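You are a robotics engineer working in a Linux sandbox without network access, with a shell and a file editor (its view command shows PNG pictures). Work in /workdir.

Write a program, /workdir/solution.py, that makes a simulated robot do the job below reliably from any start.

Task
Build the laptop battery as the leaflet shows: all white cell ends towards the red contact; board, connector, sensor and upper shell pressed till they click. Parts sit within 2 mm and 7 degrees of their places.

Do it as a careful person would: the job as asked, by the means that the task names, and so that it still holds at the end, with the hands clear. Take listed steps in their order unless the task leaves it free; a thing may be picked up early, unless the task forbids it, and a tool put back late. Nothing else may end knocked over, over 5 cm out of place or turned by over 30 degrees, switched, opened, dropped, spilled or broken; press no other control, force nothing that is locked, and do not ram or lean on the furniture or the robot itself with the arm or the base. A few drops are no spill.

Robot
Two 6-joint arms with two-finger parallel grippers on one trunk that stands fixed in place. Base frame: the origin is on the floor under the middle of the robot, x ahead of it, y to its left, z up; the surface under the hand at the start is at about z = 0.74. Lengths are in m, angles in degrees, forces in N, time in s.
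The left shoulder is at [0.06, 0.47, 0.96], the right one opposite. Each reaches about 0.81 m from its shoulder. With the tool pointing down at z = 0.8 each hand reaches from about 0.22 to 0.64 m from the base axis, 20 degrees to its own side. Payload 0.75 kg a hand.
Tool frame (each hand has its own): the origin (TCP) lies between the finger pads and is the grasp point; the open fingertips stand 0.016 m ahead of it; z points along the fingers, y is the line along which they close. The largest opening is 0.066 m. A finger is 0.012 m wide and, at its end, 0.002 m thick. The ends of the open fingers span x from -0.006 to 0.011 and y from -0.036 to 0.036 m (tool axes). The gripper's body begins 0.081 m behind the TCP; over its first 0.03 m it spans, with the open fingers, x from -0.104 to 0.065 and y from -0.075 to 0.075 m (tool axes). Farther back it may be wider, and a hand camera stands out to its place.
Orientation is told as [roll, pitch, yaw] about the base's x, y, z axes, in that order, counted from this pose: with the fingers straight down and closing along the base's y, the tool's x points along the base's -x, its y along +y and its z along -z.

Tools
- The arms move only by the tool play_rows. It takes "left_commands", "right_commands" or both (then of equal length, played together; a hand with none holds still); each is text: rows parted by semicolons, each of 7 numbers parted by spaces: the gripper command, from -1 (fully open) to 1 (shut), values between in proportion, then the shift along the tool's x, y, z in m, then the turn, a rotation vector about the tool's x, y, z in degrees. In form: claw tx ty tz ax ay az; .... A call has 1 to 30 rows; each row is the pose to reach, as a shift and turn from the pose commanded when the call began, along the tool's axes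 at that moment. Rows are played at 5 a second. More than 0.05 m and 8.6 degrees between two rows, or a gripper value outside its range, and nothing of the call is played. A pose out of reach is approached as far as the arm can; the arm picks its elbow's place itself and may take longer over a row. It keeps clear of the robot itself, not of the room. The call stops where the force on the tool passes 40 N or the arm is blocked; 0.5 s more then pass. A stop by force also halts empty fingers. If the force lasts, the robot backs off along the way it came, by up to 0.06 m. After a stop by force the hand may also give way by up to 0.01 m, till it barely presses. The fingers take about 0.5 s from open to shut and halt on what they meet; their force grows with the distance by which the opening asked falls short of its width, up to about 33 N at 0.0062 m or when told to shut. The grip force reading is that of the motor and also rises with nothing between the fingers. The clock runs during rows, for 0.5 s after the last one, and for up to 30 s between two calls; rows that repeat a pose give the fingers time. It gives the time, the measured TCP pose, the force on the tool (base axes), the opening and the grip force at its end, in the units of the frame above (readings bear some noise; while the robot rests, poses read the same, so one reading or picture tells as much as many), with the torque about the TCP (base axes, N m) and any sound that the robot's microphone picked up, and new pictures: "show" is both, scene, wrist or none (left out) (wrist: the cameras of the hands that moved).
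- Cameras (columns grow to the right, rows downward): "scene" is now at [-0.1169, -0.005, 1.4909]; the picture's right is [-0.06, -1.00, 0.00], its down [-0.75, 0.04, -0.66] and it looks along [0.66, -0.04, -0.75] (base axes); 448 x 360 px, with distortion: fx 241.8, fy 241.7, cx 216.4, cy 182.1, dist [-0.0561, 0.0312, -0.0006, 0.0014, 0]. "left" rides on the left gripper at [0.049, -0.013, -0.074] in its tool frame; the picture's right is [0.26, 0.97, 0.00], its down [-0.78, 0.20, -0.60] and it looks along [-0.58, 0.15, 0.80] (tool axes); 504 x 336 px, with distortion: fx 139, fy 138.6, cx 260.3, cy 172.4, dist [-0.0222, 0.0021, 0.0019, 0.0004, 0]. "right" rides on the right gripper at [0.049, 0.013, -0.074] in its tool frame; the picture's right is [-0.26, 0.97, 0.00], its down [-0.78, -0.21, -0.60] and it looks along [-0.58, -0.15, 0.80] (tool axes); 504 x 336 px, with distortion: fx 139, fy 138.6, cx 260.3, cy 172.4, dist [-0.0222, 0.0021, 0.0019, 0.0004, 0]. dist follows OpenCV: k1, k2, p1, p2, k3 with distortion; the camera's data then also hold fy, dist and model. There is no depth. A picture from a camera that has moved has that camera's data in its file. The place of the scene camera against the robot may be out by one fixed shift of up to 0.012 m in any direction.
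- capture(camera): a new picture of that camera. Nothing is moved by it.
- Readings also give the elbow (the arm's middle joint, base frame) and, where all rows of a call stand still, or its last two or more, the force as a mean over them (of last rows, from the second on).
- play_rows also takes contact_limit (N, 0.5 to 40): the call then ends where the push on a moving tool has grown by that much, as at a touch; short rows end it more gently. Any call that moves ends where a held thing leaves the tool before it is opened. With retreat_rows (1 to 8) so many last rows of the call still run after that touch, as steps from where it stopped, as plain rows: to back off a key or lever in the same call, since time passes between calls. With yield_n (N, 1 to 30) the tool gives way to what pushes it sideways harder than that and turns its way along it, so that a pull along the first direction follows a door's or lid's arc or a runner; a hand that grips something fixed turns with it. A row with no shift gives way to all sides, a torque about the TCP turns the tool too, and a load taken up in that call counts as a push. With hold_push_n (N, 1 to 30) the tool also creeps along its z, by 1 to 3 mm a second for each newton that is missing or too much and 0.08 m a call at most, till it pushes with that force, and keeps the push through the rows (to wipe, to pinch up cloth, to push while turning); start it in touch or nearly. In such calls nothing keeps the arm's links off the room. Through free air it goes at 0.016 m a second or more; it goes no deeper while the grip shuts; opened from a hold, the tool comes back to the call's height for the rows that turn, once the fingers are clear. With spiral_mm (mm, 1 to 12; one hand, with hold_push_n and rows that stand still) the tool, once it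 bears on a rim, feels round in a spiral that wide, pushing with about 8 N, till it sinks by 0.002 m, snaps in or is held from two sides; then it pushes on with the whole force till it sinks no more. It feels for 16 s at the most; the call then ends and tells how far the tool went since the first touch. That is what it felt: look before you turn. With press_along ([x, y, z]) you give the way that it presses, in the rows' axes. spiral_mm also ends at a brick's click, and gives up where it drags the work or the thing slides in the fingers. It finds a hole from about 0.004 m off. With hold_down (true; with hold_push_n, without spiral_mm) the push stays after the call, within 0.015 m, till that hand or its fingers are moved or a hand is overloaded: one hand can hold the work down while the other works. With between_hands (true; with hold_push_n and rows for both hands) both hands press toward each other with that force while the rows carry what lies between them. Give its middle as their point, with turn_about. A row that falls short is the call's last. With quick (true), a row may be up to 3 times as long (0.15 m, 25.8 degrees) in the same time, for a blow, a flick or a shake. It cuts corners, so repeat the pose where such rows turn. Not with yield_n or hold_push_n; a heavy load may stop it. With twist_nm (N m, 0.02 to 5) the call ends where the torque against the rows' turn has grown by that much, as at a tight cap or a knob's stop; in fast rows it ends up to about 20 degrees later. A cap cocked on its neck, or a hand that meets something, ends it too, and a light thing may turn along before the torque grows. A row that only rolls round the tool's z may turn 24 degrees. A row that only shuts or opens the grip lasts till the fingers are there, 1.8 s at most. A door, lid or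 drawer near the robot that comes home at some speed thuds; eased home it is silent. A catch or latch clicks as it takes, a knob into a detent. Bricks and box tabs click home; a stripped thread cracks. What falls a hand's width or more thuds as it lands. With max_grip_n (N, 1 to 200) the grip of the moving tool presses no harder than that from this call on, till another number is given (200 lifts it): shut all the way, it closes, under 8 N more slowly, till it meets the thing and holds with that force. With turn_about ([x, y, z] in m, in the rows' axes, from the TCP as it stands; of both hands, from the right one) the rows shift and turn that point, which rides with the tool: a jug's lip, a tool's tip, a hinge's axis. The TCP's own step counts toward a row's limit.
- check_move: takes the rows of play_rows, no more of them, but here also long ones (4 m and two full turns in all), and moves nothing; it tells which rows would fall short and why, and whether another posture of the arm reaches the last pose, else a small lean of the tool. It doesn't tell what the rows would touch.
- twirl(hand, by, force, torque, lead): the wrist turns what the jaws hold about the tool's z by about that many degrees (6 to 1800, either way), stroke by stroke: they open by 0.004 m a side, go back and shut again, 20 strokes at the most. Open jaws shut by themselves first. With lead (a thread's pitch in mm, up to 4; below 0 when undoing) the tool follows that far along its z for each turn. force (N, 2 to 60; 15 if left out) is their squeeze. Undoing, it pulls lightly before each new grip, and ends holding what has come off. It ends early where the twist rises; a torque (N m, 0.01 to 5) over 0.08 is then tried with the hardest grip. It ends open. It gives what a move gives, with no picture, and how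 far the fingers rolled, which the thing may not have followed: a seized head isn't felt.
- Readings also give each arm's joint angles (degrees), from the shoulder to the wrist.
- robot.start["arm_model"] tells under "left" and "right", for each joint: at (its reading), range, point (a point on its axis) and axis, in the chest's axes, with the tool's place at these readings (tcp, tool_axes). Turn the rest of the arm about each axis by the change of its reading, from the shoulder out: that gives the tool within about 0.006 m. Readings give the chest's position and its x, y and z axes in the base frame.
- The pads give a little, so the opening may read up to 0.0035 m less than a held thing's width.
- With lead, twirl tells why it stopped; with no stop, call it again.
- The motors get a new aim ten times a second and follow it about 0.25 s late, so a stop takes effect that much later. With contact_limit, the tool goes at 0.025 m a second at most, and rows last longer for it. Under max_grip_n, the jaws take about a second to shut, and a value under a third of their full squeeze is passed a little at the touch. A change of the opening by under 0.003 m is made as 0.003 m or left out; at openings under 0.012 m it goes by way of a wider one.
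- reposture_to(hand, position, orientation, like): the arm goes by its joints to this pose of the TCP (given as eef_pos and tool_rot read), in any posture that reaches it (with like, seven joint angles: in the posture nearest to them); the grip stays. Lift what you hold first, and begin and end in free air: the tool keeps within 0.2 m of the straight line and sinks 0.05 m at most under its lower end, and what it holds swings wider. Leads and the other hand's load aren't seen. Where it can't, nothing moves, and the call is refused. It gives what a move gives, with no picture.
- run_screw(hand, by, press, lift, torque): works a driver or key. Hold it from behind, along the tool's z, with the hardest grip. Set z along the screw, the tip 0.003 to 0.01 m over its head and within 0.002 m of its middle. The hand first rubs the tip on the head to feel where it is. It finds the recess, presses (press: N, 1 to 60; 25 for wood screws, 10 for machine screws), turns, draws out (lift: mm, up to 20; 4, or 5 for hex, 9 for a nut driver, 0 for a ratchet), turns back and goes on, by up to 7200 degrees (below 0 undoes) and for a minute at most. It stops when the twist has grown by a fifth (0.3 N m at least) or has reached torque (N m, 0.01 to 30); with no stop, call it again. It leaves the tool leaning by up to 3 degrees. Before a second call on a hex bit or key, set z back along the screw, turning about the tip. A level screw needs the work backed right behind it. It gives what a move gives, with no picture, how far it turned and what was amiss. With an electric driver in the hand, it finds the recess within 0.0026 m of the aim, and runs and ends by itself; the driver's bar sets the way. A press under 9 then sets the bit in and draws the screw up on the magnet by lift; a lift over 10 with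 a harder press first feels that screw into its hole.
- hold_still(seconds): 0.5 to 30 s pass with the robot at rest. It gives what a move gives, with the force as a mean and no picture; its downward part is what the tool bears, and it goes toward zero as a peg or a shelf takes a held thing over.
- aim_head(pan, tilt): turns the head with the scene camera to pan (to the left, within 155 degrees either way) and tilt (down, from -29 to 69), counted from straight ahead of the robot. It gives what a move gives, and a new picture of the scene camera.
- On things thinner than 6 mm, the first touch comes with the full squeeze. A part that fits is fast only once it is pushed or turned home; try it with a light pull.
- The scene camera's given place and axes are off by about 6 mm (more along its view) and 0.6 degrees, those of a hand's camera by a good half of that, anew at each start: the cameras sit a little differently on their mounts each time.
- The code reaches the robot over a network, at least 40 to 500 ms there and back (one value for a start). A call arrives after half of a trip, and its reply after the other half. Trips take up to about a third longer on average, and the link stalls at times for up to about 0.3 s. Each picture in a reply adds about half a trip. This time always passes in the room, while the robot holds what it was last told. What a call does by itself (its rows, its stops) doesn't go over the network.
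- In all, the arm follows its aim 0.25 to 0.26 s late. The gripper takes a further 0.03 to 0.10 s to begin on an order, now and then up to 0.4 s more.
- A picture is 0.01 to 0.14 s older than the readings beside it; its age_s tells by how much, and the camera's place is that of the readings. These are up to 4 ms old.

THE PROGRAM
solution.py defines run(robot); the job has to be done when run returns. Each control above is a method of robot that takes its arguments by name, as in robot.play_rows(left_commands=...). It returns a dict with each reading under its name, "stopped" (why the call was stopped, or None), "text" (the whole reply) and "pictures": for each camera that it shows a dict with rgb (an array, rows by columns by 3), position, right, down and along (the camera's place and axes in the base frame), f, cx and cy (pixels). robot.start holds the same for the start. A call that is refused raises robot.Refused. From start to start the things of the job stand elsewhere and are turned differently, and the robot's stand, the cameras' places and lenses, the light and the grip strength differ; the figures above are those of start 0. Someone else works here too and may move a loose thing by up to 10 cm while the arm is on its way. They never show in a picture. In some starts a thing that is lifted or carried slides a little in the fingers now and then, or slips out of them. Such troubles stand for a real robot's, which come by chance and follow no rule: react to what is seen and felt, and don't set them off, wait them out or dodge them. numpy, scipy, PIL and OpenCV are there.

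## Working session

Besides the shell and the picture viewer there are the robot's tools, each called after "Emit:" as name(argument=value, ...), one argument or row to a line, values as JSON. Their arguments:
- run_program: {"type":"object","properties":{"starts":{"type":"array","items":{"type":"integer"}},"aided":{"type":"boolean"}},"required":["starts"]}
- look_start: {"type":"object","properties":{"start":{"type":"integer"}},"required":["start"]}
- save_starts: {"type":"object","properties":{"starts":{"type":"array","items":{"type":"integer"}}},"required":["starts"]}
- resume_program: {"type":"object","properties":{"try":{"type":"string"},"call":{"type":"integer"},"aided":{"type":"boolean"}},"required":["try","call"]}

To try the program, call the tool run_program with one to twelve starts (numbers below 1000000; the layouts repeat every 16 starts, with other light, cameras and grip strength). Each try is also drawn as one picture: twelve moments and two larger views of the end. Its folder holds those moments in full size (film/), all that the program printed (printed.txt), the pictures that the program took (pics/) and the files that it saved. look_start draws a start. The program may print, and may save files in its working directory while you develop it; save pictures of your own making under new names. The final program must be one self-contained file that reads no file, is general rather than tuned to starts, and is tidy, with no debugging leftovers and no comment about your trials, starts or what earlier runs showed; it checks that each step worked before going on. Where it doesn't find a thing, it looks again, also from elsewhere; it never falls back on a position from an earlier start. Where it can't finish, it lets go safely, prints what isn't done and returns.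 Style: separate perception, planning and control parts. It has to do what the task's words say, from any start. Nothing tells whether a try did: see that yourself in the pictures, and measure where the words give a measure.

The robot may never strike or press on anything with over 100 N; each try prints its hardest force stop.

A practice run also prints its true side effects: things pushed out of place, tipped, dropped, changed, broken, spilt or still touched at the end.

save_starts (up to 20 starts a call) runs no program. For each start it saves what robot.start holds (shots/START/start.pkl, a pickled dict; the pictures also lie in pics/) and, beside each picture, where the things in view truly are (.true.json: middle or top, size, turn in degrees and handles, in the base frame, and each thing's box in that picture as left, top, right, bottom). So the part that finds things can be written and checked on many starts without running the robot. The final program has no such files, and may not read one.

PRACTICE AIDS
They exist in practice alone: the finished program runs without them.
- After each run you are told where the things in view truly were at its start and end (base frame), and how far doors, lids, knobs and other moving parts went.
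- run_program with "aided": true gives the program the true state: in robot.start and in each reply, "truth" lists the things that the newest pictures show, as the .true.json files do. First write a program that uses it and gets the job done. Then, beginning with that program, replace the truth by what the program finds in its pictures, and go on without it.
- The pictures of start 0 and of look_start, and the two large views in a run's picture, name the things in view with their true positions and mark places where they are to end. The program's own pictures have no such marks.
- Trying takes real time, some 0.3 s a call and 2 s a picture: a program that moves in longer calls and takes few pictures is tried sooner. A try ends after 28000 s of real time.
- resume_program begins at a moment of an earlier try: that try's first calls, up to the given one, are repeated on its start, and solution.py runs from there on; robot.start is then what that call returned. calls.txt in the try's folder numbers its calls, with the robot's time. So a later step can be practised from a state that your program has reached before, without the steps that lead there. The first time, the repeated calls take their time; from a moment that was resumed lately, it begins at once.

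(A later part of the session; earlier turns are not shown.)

Emit:
run_program(
  starts=[184,186,188,189,191,192,193,196,197,211,226,235],
  aided=true,
)

```text
start 184: the program ran to its end; ended at 529 s after 216 calls; force stops 0; side effects: none; picture: runs/031_start184/film.png
truly, at the start (base frame, m): minus contact middle [0.424, -0.252, 0.755], turned -87.0 degrees; bridge contact middle [0.426, -0.299, 0.755], turned -87.0 degrees; bridge contact middle [0.49, -0.248, 0.755], turned -87.0 degrees; plus contact middle [0.492, -0.296, 0.755], turned -87.0 degrees; battery cell middle [0.335, 0.21, 0.755], turned 6.0 degrees; battery cell middle [0.311, -0.014, 0.749], turned 157.0 degrees; battery cell middle [0.465, 0.104, 0.749], turned 180.0 degrees; battery cell middle [0.338, 0.115, 0.754], turned 70.0 degrees; battery cell middle [0.287, 0.07, 0.749], turned 110.0 degrees; battery cell middle [0.623, 0.219, 0.749], turned 1.0 degrees; control board middle [0.31, -0.278, 0.743], turned 168.0 degrees; connector middle [0.328, -0.145, 0.743], turned -117.0 degrees; heat sensor middle [0.619, -0.172, 0.743], turned -116.0 degrees; upper battery shell middle [0.566, -0.02, 0.747], turned 90.0 degrees; lower battery shell middle [0.448, -0.04, 0.746], turned -90.0 degrees; cell rest middle [0.448, 0.17, 0.745], turned -90.0 degrees
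truly, at the end (base frame, m): bridge contact middle [0.426, -0.299, 0.755], turned -87.0 degrees; bridge contact middle [0.49, -0.248, 0.755], turned -87.0 degrees; plus contact middle [0.492, -0.296, 0.755], turned -87.0 degrees; battery cell middle [0.335, 0.21, 0.755], turned 6.0 degrees; battery cell middle [0.311, -0.014, 0.749], turned 157.0 degrees; battery cell middle [0.465, 0.104, 0.749], turned 180.0 degrees; battery cell middle [0.338, 0.115, 0.754], turned 70.0 degrees; battery cell middle [0.287, 0.07, 0.749], turned 110.0 degrees; battery cell middle [0.623, 0.219, 0.749], turned 1.0 degrees; control board middle [0.31, -0.278, 0.743], turned 168.0 degrees; connector middle [0.367, -0.182, 0.743], turned -129.0 degrees; heat sensor middle [0.619, -0.172, 0.743], turned -116.0 degrees; upper battery shell middle [0.448, -0.04, 0.756], turned -90.0 degrees; red lead middle [0.352, -0.385, 0.742]; white tray middle [0.418, 0.35, 0.757], turned -90.0 degrees; yellow lead middle [0.352, -0.505, 0.742]
Not done: minus contact, bridge contact, bridge contact, plus contact, control board, connector, heat sensor, battery cell, battery cell, battery cell, battery cell, battery cell, battery cell.

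start 186: the program ran to its end; ended at 349 s after 167 calls; force stops 0; side effects: none; picture: runs/031_start186/film.png
truly, at the start (base frame, m): minus contact middle [0.412, -0.136, 0.755], turned -92.0 degrees; bridge contact middle [0.41, -0.184, 0.755], turned -92.0 degrees; plus contact middle [0.476, -0.186, 0.755], turned -92.0 degrees; battery cell middle [0.376, 0.098, 0.749], turned 21.0 degrees; battery cell middle [0.438, 0.27, 0.755], turned 90.0 degrees; battery cell middle [0.436, -0.035, 0.749], turned 94.0 degrees; battery cell middle [0.388, 0.153, 0.749], turned -167.0 degrees; battery cell middle [0.326, 0.247, 0.749], turned 51.0 degrees; battery cell middle [0.411, 0.194, 0.749], turned 174.0 degrees; control board middle [0.339, -0.1, 0.743], turned -86.0 degrees; connector middle [0.351, -0.009, 0.743], turned -1.0 degrees; heat sensor middle [0.361, 0.041, 0.743], turned -45.0 degrees; upper battery shell middle [0.63, 0.049, 0.747], turned -88.0 degrees; red lead middle [0.402, -0.285, 0.742]; contact rest middle [0.503, -0.163, 0.745], turned -92.0 degrees; wide red plug middle [0.5, -0.26, 0.744], turned -90.0 degrees
truly, at the end (base frame, m): minus contact middle [0.412, -0.136, 0.755], turned -92.0 degrees; bridge contact middle [0.41, -0.184, 0.755], turned -92.0 degrees; bridge contact middle [0.478, -0.138, 0.755], turned -92.0 degrees; plus contact middle [0.476, -0.186, 0.755], turned -92.0 degrees; battery cell middle [0.376, 0.098, 0.749], turned 21.0 degrees; battery cell middle [0.438, 0.27, 0.755], turned 90.0 degrees; battery cell middle [0.436, -0.035, 0.749], turned 94.0 degrees; battery cell middle [0.388, 0.153, 0.749], turned -167.0 degrees; battery cell middle [0.326, 0.247, 0.749],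 turned 51.0 degrees; battery cell middle [0.411, 0.194, 0.749], turned 174.0 degrees; control board middle [0.339, -0.1, 0.743], turned -86.0 degrees; connector middle [0.351, -0.009, 0.743], turned -1.0 degrees; heat sensor middle [0.361, 0.041, 0.743], turned -45.0 degrees; upper battery shell middle [0.498, 0.06, 0.756], turned -90.0 degrees; yellow lead middle [0.402, -0.405, 0.742]; red lead middle [0.402, -0.285, 0.742]
Not done: minus contact, bridge contact, bridge contact, plus contact, control board, connector, heat sensor, battery cell, battery cell, battery cell, battery cell, battery cell, battery cell.

start 188: the program ran to its end; ended at 413 s after 179 calls; force stops 0; side effects: none; picture: runs/031_start188/film.png
truly, at the start (base frame, m): minus contact middle [0.34, -0.241, 0.755], turned -81.0 degrees; bridge contact middle [0.348, -0.289, 0.755], turned -81.0 degrees; bridge contact middle [0.405, -0.231, 0.755], turned -81.0 degrees; plus contact middle [0.413, -0.278, 0.755], turned -81.0 degrees; battery cell middle [0.297, -0.008, 0.749], turned 89.0 degrees; battery cell middle [0.274, 0.142, 0.749], turned -80.0 degrees; battery cell middle [0.329, 0.069, 0.749], turned -151.0 degrees; battery cell middle [0.673, 0.179, 0.749], turned -157.0 degrees; battery cell middle [0.508, 0.17, 0.755], turned -90.0 degrees; battery cell middle [0.453, 0.116, 0.755], turned 118.0 degrees; control board middle [0.359, -0.041, 0.743], turned 111.0 degrees; connector middle [0.342, -0.195, 0.747], turned 46.0 degrees; heat sensor middle [0.596, -0.219, 0.743], turned 26.0 degrees; upper battery shell middle [0.566, -0.026, 0.747], turned -101.0 degrees; contact rest middle [0.435, -0.25, 0.745], turned -81.0 degrees; lower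 battery shell middle [0.448, -0.04, 0.746], turned -90.0 degrees
truly, at the end (base frame, m): minus contact middle [0.34, -0.241, 0.755], turned -81.0 degrees; bridge contact middle [0.348, -0.289, 0.755], turned -81.0 degrees; bridge contact middle [0.405, -0.231, 0.755], turned -81.0 degrees; plus contact middle [0.413, -0.278, 0.755], turned -81.0 degrees; battery cell middle [0.297, -0.008, 0.749], turned 89.0 degrees; battery cell middle [0.274, 0.142, 0.749], turned -80.0 degrees; battery cell middle [0.329, 0.069, 0.749], turned -151.0 degrees; battery cell middle [0.673, 0.179, 0.749], turned -157.0 degrees; battery cell middle [0.508, 0.17, 0.755], turned -90.0 degrees; battery cell middle [0.453, 0.116, 0.755], turned 118.0 degrees; control board middle [0.359, -0.041, 0.743], turned 111.0 degrees; connector middle [0.342, -0.195, 0.747], turned 46.0 degrees; heat sensor middle [0.596, -0.219, 0.743], turned 26.0 degrees; upper battery shell middle [0.448, -0.04, 0.756], turned -90.0 degrees; red lead middle [0.352, -0.385, 0.742]; white tray middle [0.418, 0.35, 0.757], turned -90.0 degrees
Not done: minus contact, bridge contact, bridge contact, plus contact, control board, connector, heat sensor, battery cell, battery cell, battery cell, battery cell, battery cell, battery cell.

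start 189: the program ran to its end; ended at 764 s after 278 calls; force stops 0; side effects: none; picture: runs/031_start189/film.png
truly, at the start (base frame, m): minus contact middle [0.392, -0.208, 0.755], turned -102.0 degrees; bridge contact middle [0.382, -0.255, 0.755], turned -102.0 degrees; bridge contact middle [0.456, -0.221, 0.755], turned -102.0 degrees; plus contact middle [0.447, -0.268, 0.755], turned -102.0 degrees; battery cell middle [0.308, 0.223, 0.749], turned -148.0 degrees; battery cell middle [0.409, 0.126, 0.755], turned -28.0 degrees; battery cell middle [0.31, -0.064, 0.749], turned 128.0 degrees; battery cell middle [0.374, -0.003, 0.749], turned 101.0 degrees; battery cell middle [0.585, 0.098, 0.749], turned 179.0 degrees; battery cell middle [0.305, 0.039, 0.749], turned 136.0 degrees; control board middle [0.535, -0.208, 0.749], turned 127.0 degrees; connector middle [0.611, -0.255, 0.748], turned 47.0 degrees; heat sensor middle [0.384, -0.074, 0.743], turned -68.0 degrees; upper battery shell middle [0.563, -0.04, 0.747], turned -90.0 degrees; lower battery shell middle [0.448, -0.04, 0.746], turned -90.0 degrees; cell rest middle [0.448, 0.17, 0.745], turned -90.0 degrees
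truly, at the end (base frame, m): minus contact middle [0.392, -0.208, 0.755], turned -102.0 degrees; bridge contact middle [0.382, -0.255, 0.755], turned -102.0 degrees; bridge contact middle [0.456, -0.221, 0.755], turned -102.0 degrees; plus contact middle [0.447, -0.268, 0.755], turned -102.0 degrees; battery cell middle [0.308, 0.223, 0.749], turned -148.0 degrees; battery cell middle [0.409, 0.126, 0.755], turned -28.0 degrees; battery cell middle [0.31, -0.064, 0.749], turned 128.0 degrees; battery cell middle [0.394, 0.064, 0.749], turned 100.0 degrees; battery cell middle [0.585, 0.098, 0.749], turned 179.0 degrees; battery cell middle [0.305, 0.039, 0.749], turned 136.0 degrees; control board middle [0.535, -0.208, 0.749], turned 127.0 degrees; connector middle [0.611, -0.255, 0.748], turned 47.0 degrees; heat sensor middle [0.384, -0.074, 0.743], turned -68.0 degrees; upper battery shell middle [0.546, -0.038, 0.768], turned -89.0 degrees; red lead middle [0.352, -0.385, 0.742]; yellow lead middle [0.352, -0.505, 0.742]
Traceback (most recent call last):
  File "solution.py", line 2859, in run
    job.work()
    ~~~~~~~~^^
  File "solution.py", line 3028, in work
    job.take_steps(job.steps[-1:])
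    ~~~~~~~~~~~~~~^^^^^^^^^^^^^^^^
  File "solution.py", line 2839, in take_steps
    raise Trouble("the %s could not be fitted" % kind.name)
<run_path>.Trouble: the upper battery shell could not be fitted

Stopped: the upper battery shell could not be fitted.
Not done: minus contact, bridge contact, bridge contact, plus contact, control board, connector, heat sensor, battery cell, battery cell, battery cell, battery cell, battery cell, battery cell, upper battery shell.

start 191: the program ran to its end; ended at 410 s after 157 calls; force stops 0; side effects: none; picture: runs/031_start191/film.png
truly, at the start (base frame, m): minus contact middle [0.338, -0.13, 0.755], turned -88.0 degrees; bridge contact middle [0.34, -0.178, 0.755], turned -88.0 degrees; bridge contact middle [0.404, -0.127, 0.755], turned -88.0 degrees; plus contact middle [0.406, -0.175, 0.755], turned -88.0 degrees; battery cell middle [0.613, 0.224, 0.749], turned -93.0 degrees; battery cell middle [0.348, 0.014, 0.749], turned -37.0 degrees; battery cell middle [0.593, 0.313, 0.749], turned -45.0 degrees; battery cell middle [0.339, 0.125, 0.749], turned -105.0 degrees; battery cell middle [0.451, 0.232, 0.755], turned 39.0 degrees; battery cell middle [0.508, 0.284, 0.755], turned 99.0 degrees; control board middle [0.481, -0.281, 0.746], turned -103.0 degrees; connector middle [0.283, -0.025, 0.743], turned 5.0 degrees; heat sensor middle [0.345, -0.061, 0.743], turned 100.0 degrees; upper battery shell middle [0.554, 0.06, 0.747], turned 93.0 degrees; contact rest middle [0.431, -0.15, 0.745], turned -88.0 degrees; cell rest middle [0.409, 0.268, 0.745], turned -81.0 degrees
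truly, at the end (base frame, m): bridge contact middle [0.34, -0.178, 0.755], turned -88.0 degrees; battery cell middle [0.613, 0.224, 0.749], turned -93.0 degrees; battery cell middle [0.348, 0.014, 0.749], turned -37.0 degrees; battery cell middle [0.593, 0.313, 0.749], turned -45.0 degrees; battery cell middle [0.339, 0.125, 0.749], turned -105.0 degrees; battery cell middle [0.451, 0.232, 0.755], turned 39.0 degrees; battery cell middle [0.508, 0.284, 0.755], turned 99.0 degrees; control board middle [0.481, -0.281, 0.746], turned -103.0 degrees; connector middle [0.283, -0.025, 0.743], turned 5.0 degrees; heat sensor middle [0.345, -0.061, 0.743], turned 100.0 degrees; upper battery shell middle [0.448, 0.06, 0.756], turned -90.0 degrees; yellow lead middle [0.352, -0.405, 0.742]; red lead middle [0.352, -0.285, 0.742]; blue lead middle [0.352, -0.525, 0.742]; white tray middle [0.418, 0.45, 0.757], turned -90.0 degrees; cell rest middle [0.409, 0.268, 0.745], turned -81.0 degrees
Not done: minus contact, bridge contact, bridge contact, plus contact, control board, connector, heat sensor, battery cell, battery cell, battery cell, battery cell, battery cell, battery cell.

start 192: the program ran to its end; ended at 1073 s after 367 calls; force stops 0; side effects: none; picture: runs/031_start192/film.png
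truly, at the start (base frame, m): minus contact middle [0.356, -0.234, 0.755], turned -92.0 degrees; bridge contact middle [0.354, -0.282, 0.755], turned -92.0 degrees; bridge contact middle [0.422, -0.237, 0.755], turned -92.0 degrees; plus contact middle [0.42, -0.285, 0.755], turned -92.0 degrees; battery cell middle [0.294, 0.165, 0.749], turned -115.0 degrees; battery cell middle [0.346, -0.05, 0.749], turned 151.0 degrees; battery cell middle [0.45, 0.186, 0.755], turned 93.0 degrees; battery cell middle [0.659, 0.078, 0.749], turned -94.0 degrees; battery cell middle [0.324, 0.027, 0.749], turned 70.0 degrees; battery cell middle [0.614, 0.177, 0.752], turned -45.0 degrees; control board middle [0.363, -0.311, 0.749], turned -174.0 degrees; connector middle [0.298, -0.125, 0.743], turned -122.0 degrees; heat sensor middle [0.658, -0.178, 0.743], turned 39.0 degrees; upper battery shell middle [0.581, -0.06, 0.747], turned -84.0 degrees; contact rest middle [0.447, -0.261, 0.745], turned -92.0 degrees; red lead middle [0.352, -0.385, 0.742]
truly, at the end (base frame, m): bridge contact middle [0.354, -0.282, 0.755], turned -92.0 degrees; bridge contact middle [0.422, -0.237, 0.755], turned -92.0 degrees; plus contact middle [0.42, -0.285, 0.755], turned -92.0 degrees; battery cell middle [0.294, 0.165, 0.749], turned -115.0 degrees; battery cell middle [0.346, -0.05, 0.749], turned 151.0 degrees; battery cell middle [0.45, 0.186, 0.755], turned 93.0 degrees; battery cell middle [0.659, 0.078, 0.749], turned -94.0 degrees; battery cell middle [0.324, 0.027, 0.749], turned 70.0 degrees; battery cell middle [0.614, 0.177, 0.752], turned -45.0 degrees; control board middle [0.363, -0.311, 0.749], turned -174.0 degrees; connector middle [0.298, -0.125, 0.743], turned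 -122.0 degrees; heat sensor middle [0.658, -0.178, 0.743], turned 39.0 degrees; upper battery shell middle [0.449, -0.039, 0.758], turned 90.0 degrees; red lead middle [0.352, -0.385, 0.742]; white tray middle [0.418, 0.35, 0.757], turned -90.0 degrees; yellow lead middle [0.352, -0.505, 0.742]
out of time

start 193: the program ran to its end; ended at 784 s after 242 calls; force stops 0; side effects: none; picture: runs/031_start193/film.png
truly, at the start (base frame, m): minus contact middle [0.383, -0.114, 0.755], turned -97.0 degrees; bridge contact middle [0.378, -0.162, 0.755], turned -97.0 degrees; bridge contact middle [0.449, -0.122, 0.755], turned -97.0 degrees; plus contact middle [0.443, -0.169, 0.755], turned -97.0 degrees; battery cell middle [0.362, 0.009, 0.749], turned -24.0 degrees; battery cell middle [0.348, 0.262, 0.755], turned -88.0 degrees; battery cell middle [0.652, 0.174, 0.749], turned -104.0 degrees; battery cell middle [0.342, 0.123, 0.749], turned 15.0 degrees; battery cell middle [0.28, 0.186, 0.749], turned -87.0 degrees; battery cell middle [0.3, 0.281, 0.749], turned 85.0 degrees; control board middle [0.592, -0.121, 0.749], turned -30.0 degrees; connector middle [0.3, -0.188, 0.743], turned -46.0 degrees; heat sensor middle [0.283, 0.004, 0.743], turned -120.0 degrees; upper battery shell middle [0.563, 0.052, 0.747], turned -93.0 degrees; lower battery shell middle [0.448, 0.06, 0.746], turned -90.0 degrees; cell rest middle [0.449, 0.256, 0.745], turned -89.0 degrees
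truly, at the end (base frame, m): plus contact middle [0.443, -0.169, 0.755], turned -97.0 degrees; battery cell middle [0.362, 0.009, 0.749], turned -24.0 degrees; battery cell middle [0.348, 0.262, 0.755], turned -88.0 degrees; battery cell middle [0.652, 0.174, 0.749], turned -104.0 degrees; battery cell middle [0.342, 0.123, 0.749], turned 15.0 degrees; battery cell middle [0.28, 0.186, 0.749], turned -87.0 degrees; battery cell middle [0.3, 0.281, 0.749], turned 85.0 degrees; control board middle [0.592, -0.121, 0.749], turned -30.0 degrees; connector middle [0.3, -0.188, 0.743], turned -46.0 degrees; heat sensor middle [0.283, 0.004, 0.743], turned -120.0 degrees; upper battery shell middle [0.448, 0.06, 0.756], turned -90.0 degrees; yellow lead middle [0.352, -0.405, 0.742]; red lead middle [0.352, -0.285, 0.742]; white tray middle [0.418, 0.45, 0.757], turned -90.0 degrees; wide yellow plug middle [0.45, -0.38, 0.744], turned -90.0 degrees; blue lead middle [0.352, -0.525, 0.742]
Not done: minus contact, bridge contact, bridge contact, plus contact, control board, connector, heat sensor, battery cell, battery cell, battery cell, battery cell, battery cell, battery cell.

start 196: the program ran to its end; ended at 308 s after 119 calls; force stops 0; side effects: none; picture: runs/031_start196/film.png
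truly, at the start (base frame, m): minus contact middle [0.382, -0.047, 0.755], turned -88.0 degrees; bridge contact middle [0.384, -0.095, 0.755], turned -88.0 degrees; bridge contact middle [0.448, -0.045, 0.755], turned -88.0 degrees; plus contact middle [0.45, -0.093, 0.755], turned -88.0 degrees; battery cell middle [0.61, 0.256, 0.749], turned 149.0 degrees; battery cell middle [0.278, 0.34, 0.749], turned 63.0 degrees; battery cell middle [0.358, 0.288, 0.749], turned -180.0 degrees; battery cell middle [0.595, 0.343, 0.749], turned 56.0 degrees; battery cell middle [0.583, 0.048, 0.749], turned -107.0 degrees; battery cell middle [0.605, 0.174, 0.749], turned 164.0 degrees; control board middle [0.501, -0.174, 0.743], turned 22.0 degrees; connector middle [0.396, 0.191, 0.743], turned -84.0 degrees; heat sensor middle [0.452, -0.016, 0.749], turned 162.0 degrees; upper battery shell middle [0.316, 0.14, 0.747], turned 78.0 degrees; cell rest middle [0.448, 0.37, 0.745], turned -90.0 degrees; lower battery shell middle [0.448, 0.16, 0.746], turned -90.0 degrees
truly, at the end (base frame, m): minus contact middle [0.382, -0.047, 0.755], turned -88.0 degrees; bridge contact middle [0.384, -0.095, 0.755], turned -88.0 degrees; bridge contact middle [0.448, -0.045, 0.755], turned -88.0 degrees; plus contact middle [0.45, -0.093, 0.755], turned -88.0 degrees; battery cell middle [0.61, 0.256, 0.749], turned 149.0 degrees; battery cell middle [0.278, 0.34, 0.749], turned 63.0 degrees; battery cell middle [0.358, 0.288, 0.749], turned -180.0 degrees; battery cell middle [0.595, 0.343, 0.749], turned 56.0 degrees; battery cell middle [0.583, 0.048, 0.749], turned -107.0 degrees; battery cell middle [0.605, 0.174, 0.749], turned 164.0 degrees; control board middle [0.501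, -0.174, 0.743], turned 22.0 degrees; connector middle [0.396, 0.191, 0.743], turned -84.0 degrees; heat sensor middle [0.452, -0.016, 0.749], turned 162.0 degrees; upper battery shell middle [0.448, 0.16, 0.756], turned -90.0 degrees; blue lead middle [0.352, -0.425, 0.742]; yellow lead middle [0.352, -0.305, 0.742]
Not done: minus contact, bridge contact, bridge contact, plus contact, control board, connector, heat sensor, battery cell, battery cell, battery cell, battery cell, battery cell, battery cell.

start 197: the program ran to its end; ended at 417 s after 165 calls; force stops 0; side effects: none; picture: runs/031_start197/film.png
truly, at the start (base frame, m): minus contact middle [0.361, -0.184, 0.755], turned -91.0 degrees; bridge contact middle [0.36, -0.232, 0.755], turned -91.0 degrees; bridge contact middle [0.427, -0.185, 0.755], turned -91.0 degrees; plus contact middle [0.426, -0.233, 0.755], turned -91.0 degrees; battery cell middle [0.462, 0.156, 0.749], turned 174.0 degrees; battery cell middle [0.303, 0.125, 0.749], turned -135.0 degrees; battery cell middle [0.638, 0.151, 0.749], turned -122.0 degrees; battery cell middle [0.468, 0.22, 0.755], turned -90.0 degrees; battery cell middle [0.324, 0.024, 0.749], turned 117.0 degrees; battery cell middle [0.658, 0.283, 0.749], turned 115.0 degrees; control board middle [0.344, -0.068, 0.743], turned 135.0 degrees; connector middle [0.322, -0.261, 0.748], turned 171.0 degrees; heat sensor middle [0.393, -0.142, 0.743], turned 67.0 degrees; upper battery shell middle [0.565, -0.016, 0.747], turned -74.0 degrees; contact rest middle [0.452, -0.209, 0.745], turned -91.0 degrees; wide red plug middle [0.45, -0.31, 0.744], turned -90.0 degrees
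truly, at the end (base frame, m): minus contact middle [0.361, -0.184, 0.755], turned -91.0 degrees; bridge contact middle [0.36, -0.232, 0.755], turned -91.0 degrees; bridge contact middle [0.427, -0.185, 0.755], turned -91.0 degrees; plus contact middle [0.426, -0.233, 0.755], turned -91.0 degrees; battery cell middle [0.462, 0.156, 0.749], turned 174.0 degrees; battery cell middle [0.303, 0.125, 0.749], turned -135.0 degrees; battery cell middle [0.638, 0.151, 0.749], turned -122.0 degrees; battery cell middle [0.468, 0.22, 0.755], turned -90.0 degrees; battery cell middle [0.324, 0.024, 0.749], turned 117.0 degrees; battery cell middle [0.658, 0.283, 0.749], turned 115.0 degrees; control board middle [0.344, -0.068, 0.743], turned 135.0 degrees; connector middle [0.322, -0.261, 0.748], turned 171.0 degrees; heat sensor middle [0.393, -0.142, 0.743], turned 67.0 degrees; upper battery shell middle [0.448, 0.01, 0.756], turned -90.0 degrees; red lead middle [0.352, -0.335, 0.742]; yellow lead middle [0.352, -0.455, 0.742]
Not done: minus contact, bridge contact, bridge contact, plus contact, control board, connector, heat sensor, battery cell, battery cell, battery cell, battery cell, battery cell, battery cell.

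start 211: the program ran to its end; ended at 968 s after 428 calls; force stops 3, the hardest at 68 N; side effects: pack shell tipped; picture: runs/031_start211/film.png
truly, at the start (base frame, m): minus contact middle [0.373, -0.139, 0.755], turned -83.0 degrees; bridge contact middle [0.379, -0.187, 0.755], turned -83.0 degrees; bridge contact middle [0.439, -0.131, 0.755], turned -83.0 degrees; plus contact middle [0.444, -0.179, 0.755], turned -83.0 degrees; battery cell middle [0.288, 0.158, 0.749], turned 178.0 degrees; battery cell middle [0.287, 0.2, 0.749], turned -171.0 degrees; battery cell middle [0.364, 0.16, 0.749], turned -99.0 degrees; battery cell middle [0.301, 0.098, 0.749], turned -38.0 degrees; battery cell middle [0.353, -0.004, 0.749], turned 69.0 degrees; battery cell middle [0.591, 0.201, 0.749], turned 49.0 degrees; control board middle [0.638, -0.129, 0.743], turned -87.0 degrees; connector middle [0.291, -0.022, 0.743], turned -45.0 degrees; heat sensor middle [0.311, -0.214, 0.743], turned -175.0 degrees; upper battery shell middle [0.578, 0.053, 0.747], turned -93.0 degrees; contact rest middle [0.467, -0.152, 0.745], turned -83.0 degrees; red lead middle [0.352, -0.285, 0.742]
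truly, at the end (base frame, m): plus contact middle [0.444, -0.179, 0.755], turned -83.0 degrees; battery cell middle [0.288, 0.158, 0.749], turned 178.0 degrees; battery cell middle [0.287, 0.2, 0.749], turned -171.0 degrees; battery cell middle [0.371, 0.091, 0.749], turned -99.0 degrees; battery cell middle [0.301, 0.098, 0.749], turned -38.0 degrees; battery cell middle [0.353, -0.004, 0.749], turned 69.0 degrees; battery cell middle [0.591, 0.201, 0.749], turned 49.0 degrees; control board middle [0.638, -0.129, 0.743], turned -87.0 degrees; connector middle [0.291, -0.022, 0.743], turned -45.0 degrees; heat sensor middle [0.311, -0.214, 0.743], turned -175.0 degrees; upper battery shell middle [0.564, -0.241, 0.752], turned 8.0 degrees; yellow lead middle [0.352, -0.405, 0.742]; red lead middle [0.352, -0.285, 0.742]; white tray middle [0.418, 0.45, 0.757], turned -90.0 degrees; wide yellow plug middle [0.45, -0.38, 0.744], turned -90.0 degrees; blue lead middle [0.352, -0.525, 0.742]
Traceback (most recent call last):
  File "solution.py", line 2859, in run
    job.work()
    ~~~~~~~~^^
  File "solution.py", line 3028, in work
    job.take_steps(job.steps[-1:])
    ~~~~~~~~~~~~~~^^^^^^^^^^^^^^^^
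  File "solution.py", line 2839, in take_steps
    raise Trouble("the %s could not be fitted" % kind.name)
<run_path>.Trouble: the upper battery shell could not be fitted

Stopped: the upper battery shell could not be fitted.
Not done: minus contact, bridge contact, bridge contact, plus contact, control board, connector, heat sensor, battery cell, battery cell, battery cell, battery cell, battery cell, battery cell, upper battery shell.

start 226: the program ran to its end; ended at 389 s after 184 calls; force stops 0; side effects: none; picture: runs/031_start226/film.png
truly, at the start (base frame, m): minus contact middle [0.328, -0.295, 0.755], turned -89.0 degrees; bridge contact middle [0.329, -0.343, 0.755], turned -89.0 degrees; bridge contact middle [0.394, -0.294, 0.755], turned -89.0 degrees; plus contact middle [0.395, -0.342, 0.755], turned -89.0 degrees; battery cell middle [0.394, 0.054, 0.749], turned 179.0 degrees; battery cell middle [0.282, 0.135, 0.749], turned -77.0 degrees; battery cell middle [0.361, -0.065, 0.749], turned -135.0 degrees; battery cell middle [0.628, -0.053, 0.749], turned -88.0 degrees; battery cell middle [0.34, -0.167, 0.749], turned 152.0 degrees; battery cell middle [0.666, 0.144, 0.749], turned 115.0 degrees; control board middle [0.528, -0.418, 0.743], turned 120.0 degrees; connector middle [0.631, -0.214, 0.743], turned -105.0 degrees; heat sensor middle [0.304, -0.048, 0.743], turned 49.0 degrees; upper battery shell middle [0.533, -0.071, 0.747], turned -86.0 degrees; cell rest middle [0.467, 0.124, 0.745], turned -91.0 degrees; lower battery shell middle [0.448, -0.09, 0.746], turned -90.0 degrees
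truly, at the end (base frame, m): minus contact middle [0.328, -0.295, 0.755], turned -89.0 degrees; bridge contact middle [0.329, -0.343, 0.755], turned -89.0 degrees; bridge contact middle [0.394, -0.294, 0.755], turned -89.0 degrees; plus contact middle [0.395, -0.342, 0.755], turned -89.0 degrees; battery cell middle [0.394, 0.054, 0.749], turned 179.0 degrees; battery cell middle [0.282, 0.135, 0.749], turned -77.0 degrees; battery cell middle [0.361, -0.065, 0.749], turned -135.0 degrees; battery cell middle [0.628, -0.053, 0.749], turned -88.0 degrees; battery cell middle [0.34, -0.167, 0.749], turned 152.0 degrees; battery cell middle [0.666, 0.144, 0.749], turned 115.0 degrees; control board middle [0.528, -0.418, 0.743], turned 120.0 degrees; connector middle [0.631, -0.214, 0.743], turned -105.0 degrees; heat sensor middle [0.304, -0.048, 0.743], turned 49.0 degrees; upper battery shell middle [0.448, -0.09, 0.756], turned -90.0 degrees; red lead middle [0.352, -0.435, 0.742]; contact rest middle [0.421, -0.317, 0.745], turned -89.0 degrees
Not done: minus contact, bridge contact, bridge contact, plus contact, control board, connector, heat sensor, battery cell, battery cell, battery cell, battery cell, battery cell, battery cell.

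start 235: the program ran to its end; ended at 405 s after 130 calls; force stops 0; side effects: none; picture: runs/031_start235/film.png
truly, at the start (base frame, m): minus contact middle [0.405, -0.115, 0.755], turned -98.0 degrees; bridge contact middle [0.399, -0.162, 0.755], turned -98.0 degrees; bridge contact middle [0.471, -0.124, 0.755], turned -98.0 degrees; plus contact middle [0.464, -0.171, 0.755], turned -98.0 degrees; battery cell middle [0.355, 0.105, 0.749], turned 2.0 degrees; battery cell middle [0.644, 0.218, 0.752], turned 153.0 degrees; battery cell middle [0.437, 0.101, 0.749], turned -84.0 degrees; battery cell middle [0.331, 0.295, 0.749], turned 178.0 degrees; battery cell middle [0.4, -0.01, 0.749], turned 124.0 degrees; battery cell middle [0.71, 0.329, 0.749], turned 96.0 degrees; control board middle [0.645, -0.131, 0.747], turned -139.0 degrees; connector middle [0.423, 0.174, 0.743], turned 65.0 degrees; heat sensor middle [0.355, -0.279, 0.743], turned -1.0 degrees; upper battery shell middle [0.592, 0.062, 0.747], turned -92.0 degrees; contact rest middle [0.493, -0.151, 0.745], turned -98.0 degrees; red lead middle [0.402, -0.285, 0.742]
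truly, at the end (base frame, m): minus contact middle [0.405, -0.115, 0.755], turned -98.0 degrees; bridge contact middle [0.399, -0.162, 0.755], turned -98.0 degrees; bridge contact middle [0.471, -0.124, 0.755], turned -98.0 degrees; plus contact middle [0.464, -0.171, 0.755], turned -98.0 degrees; battery cell middle [0.355, 0.105, 0.749], turned 2.0 degrees; battery cell middle [0.644, 0.218, 0.752], turned 153.0 degrees; battery cell middle [0.437, 0.101, 0.749], turned -84.0 degrees; battery cell middle [0.331, 0.295, 0.749], turned 178.0 degrees; battery cell middle [0.4, -0.01, 0.749], turned 124.0 degrees; battery cell middle [0.71, 0.329, 0.749], turned 96.0 degrees; control board middle [0.645, -0.131, 0.747], turned -139.0 degrees; connector middle [0.423, 0.174, 0.743], turned 65.0 degrees; heat sensor middle [0.355, -0.279, 0.743], turned -1.0 degrees; upper battery shell middle [0.498, 0.06, 0.756], turned -90.0 degrees; yellow lead middle [0.402, -0.405, 0.742]; red lead middle [0.402, -0.285, 0.742]
Not done: minus contact, bridge contact, bridge contact, plus contact, control board, connector, heat sensor, battery cell, battery cell, battery cell, battery cell, battery cell, battery cell.
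```

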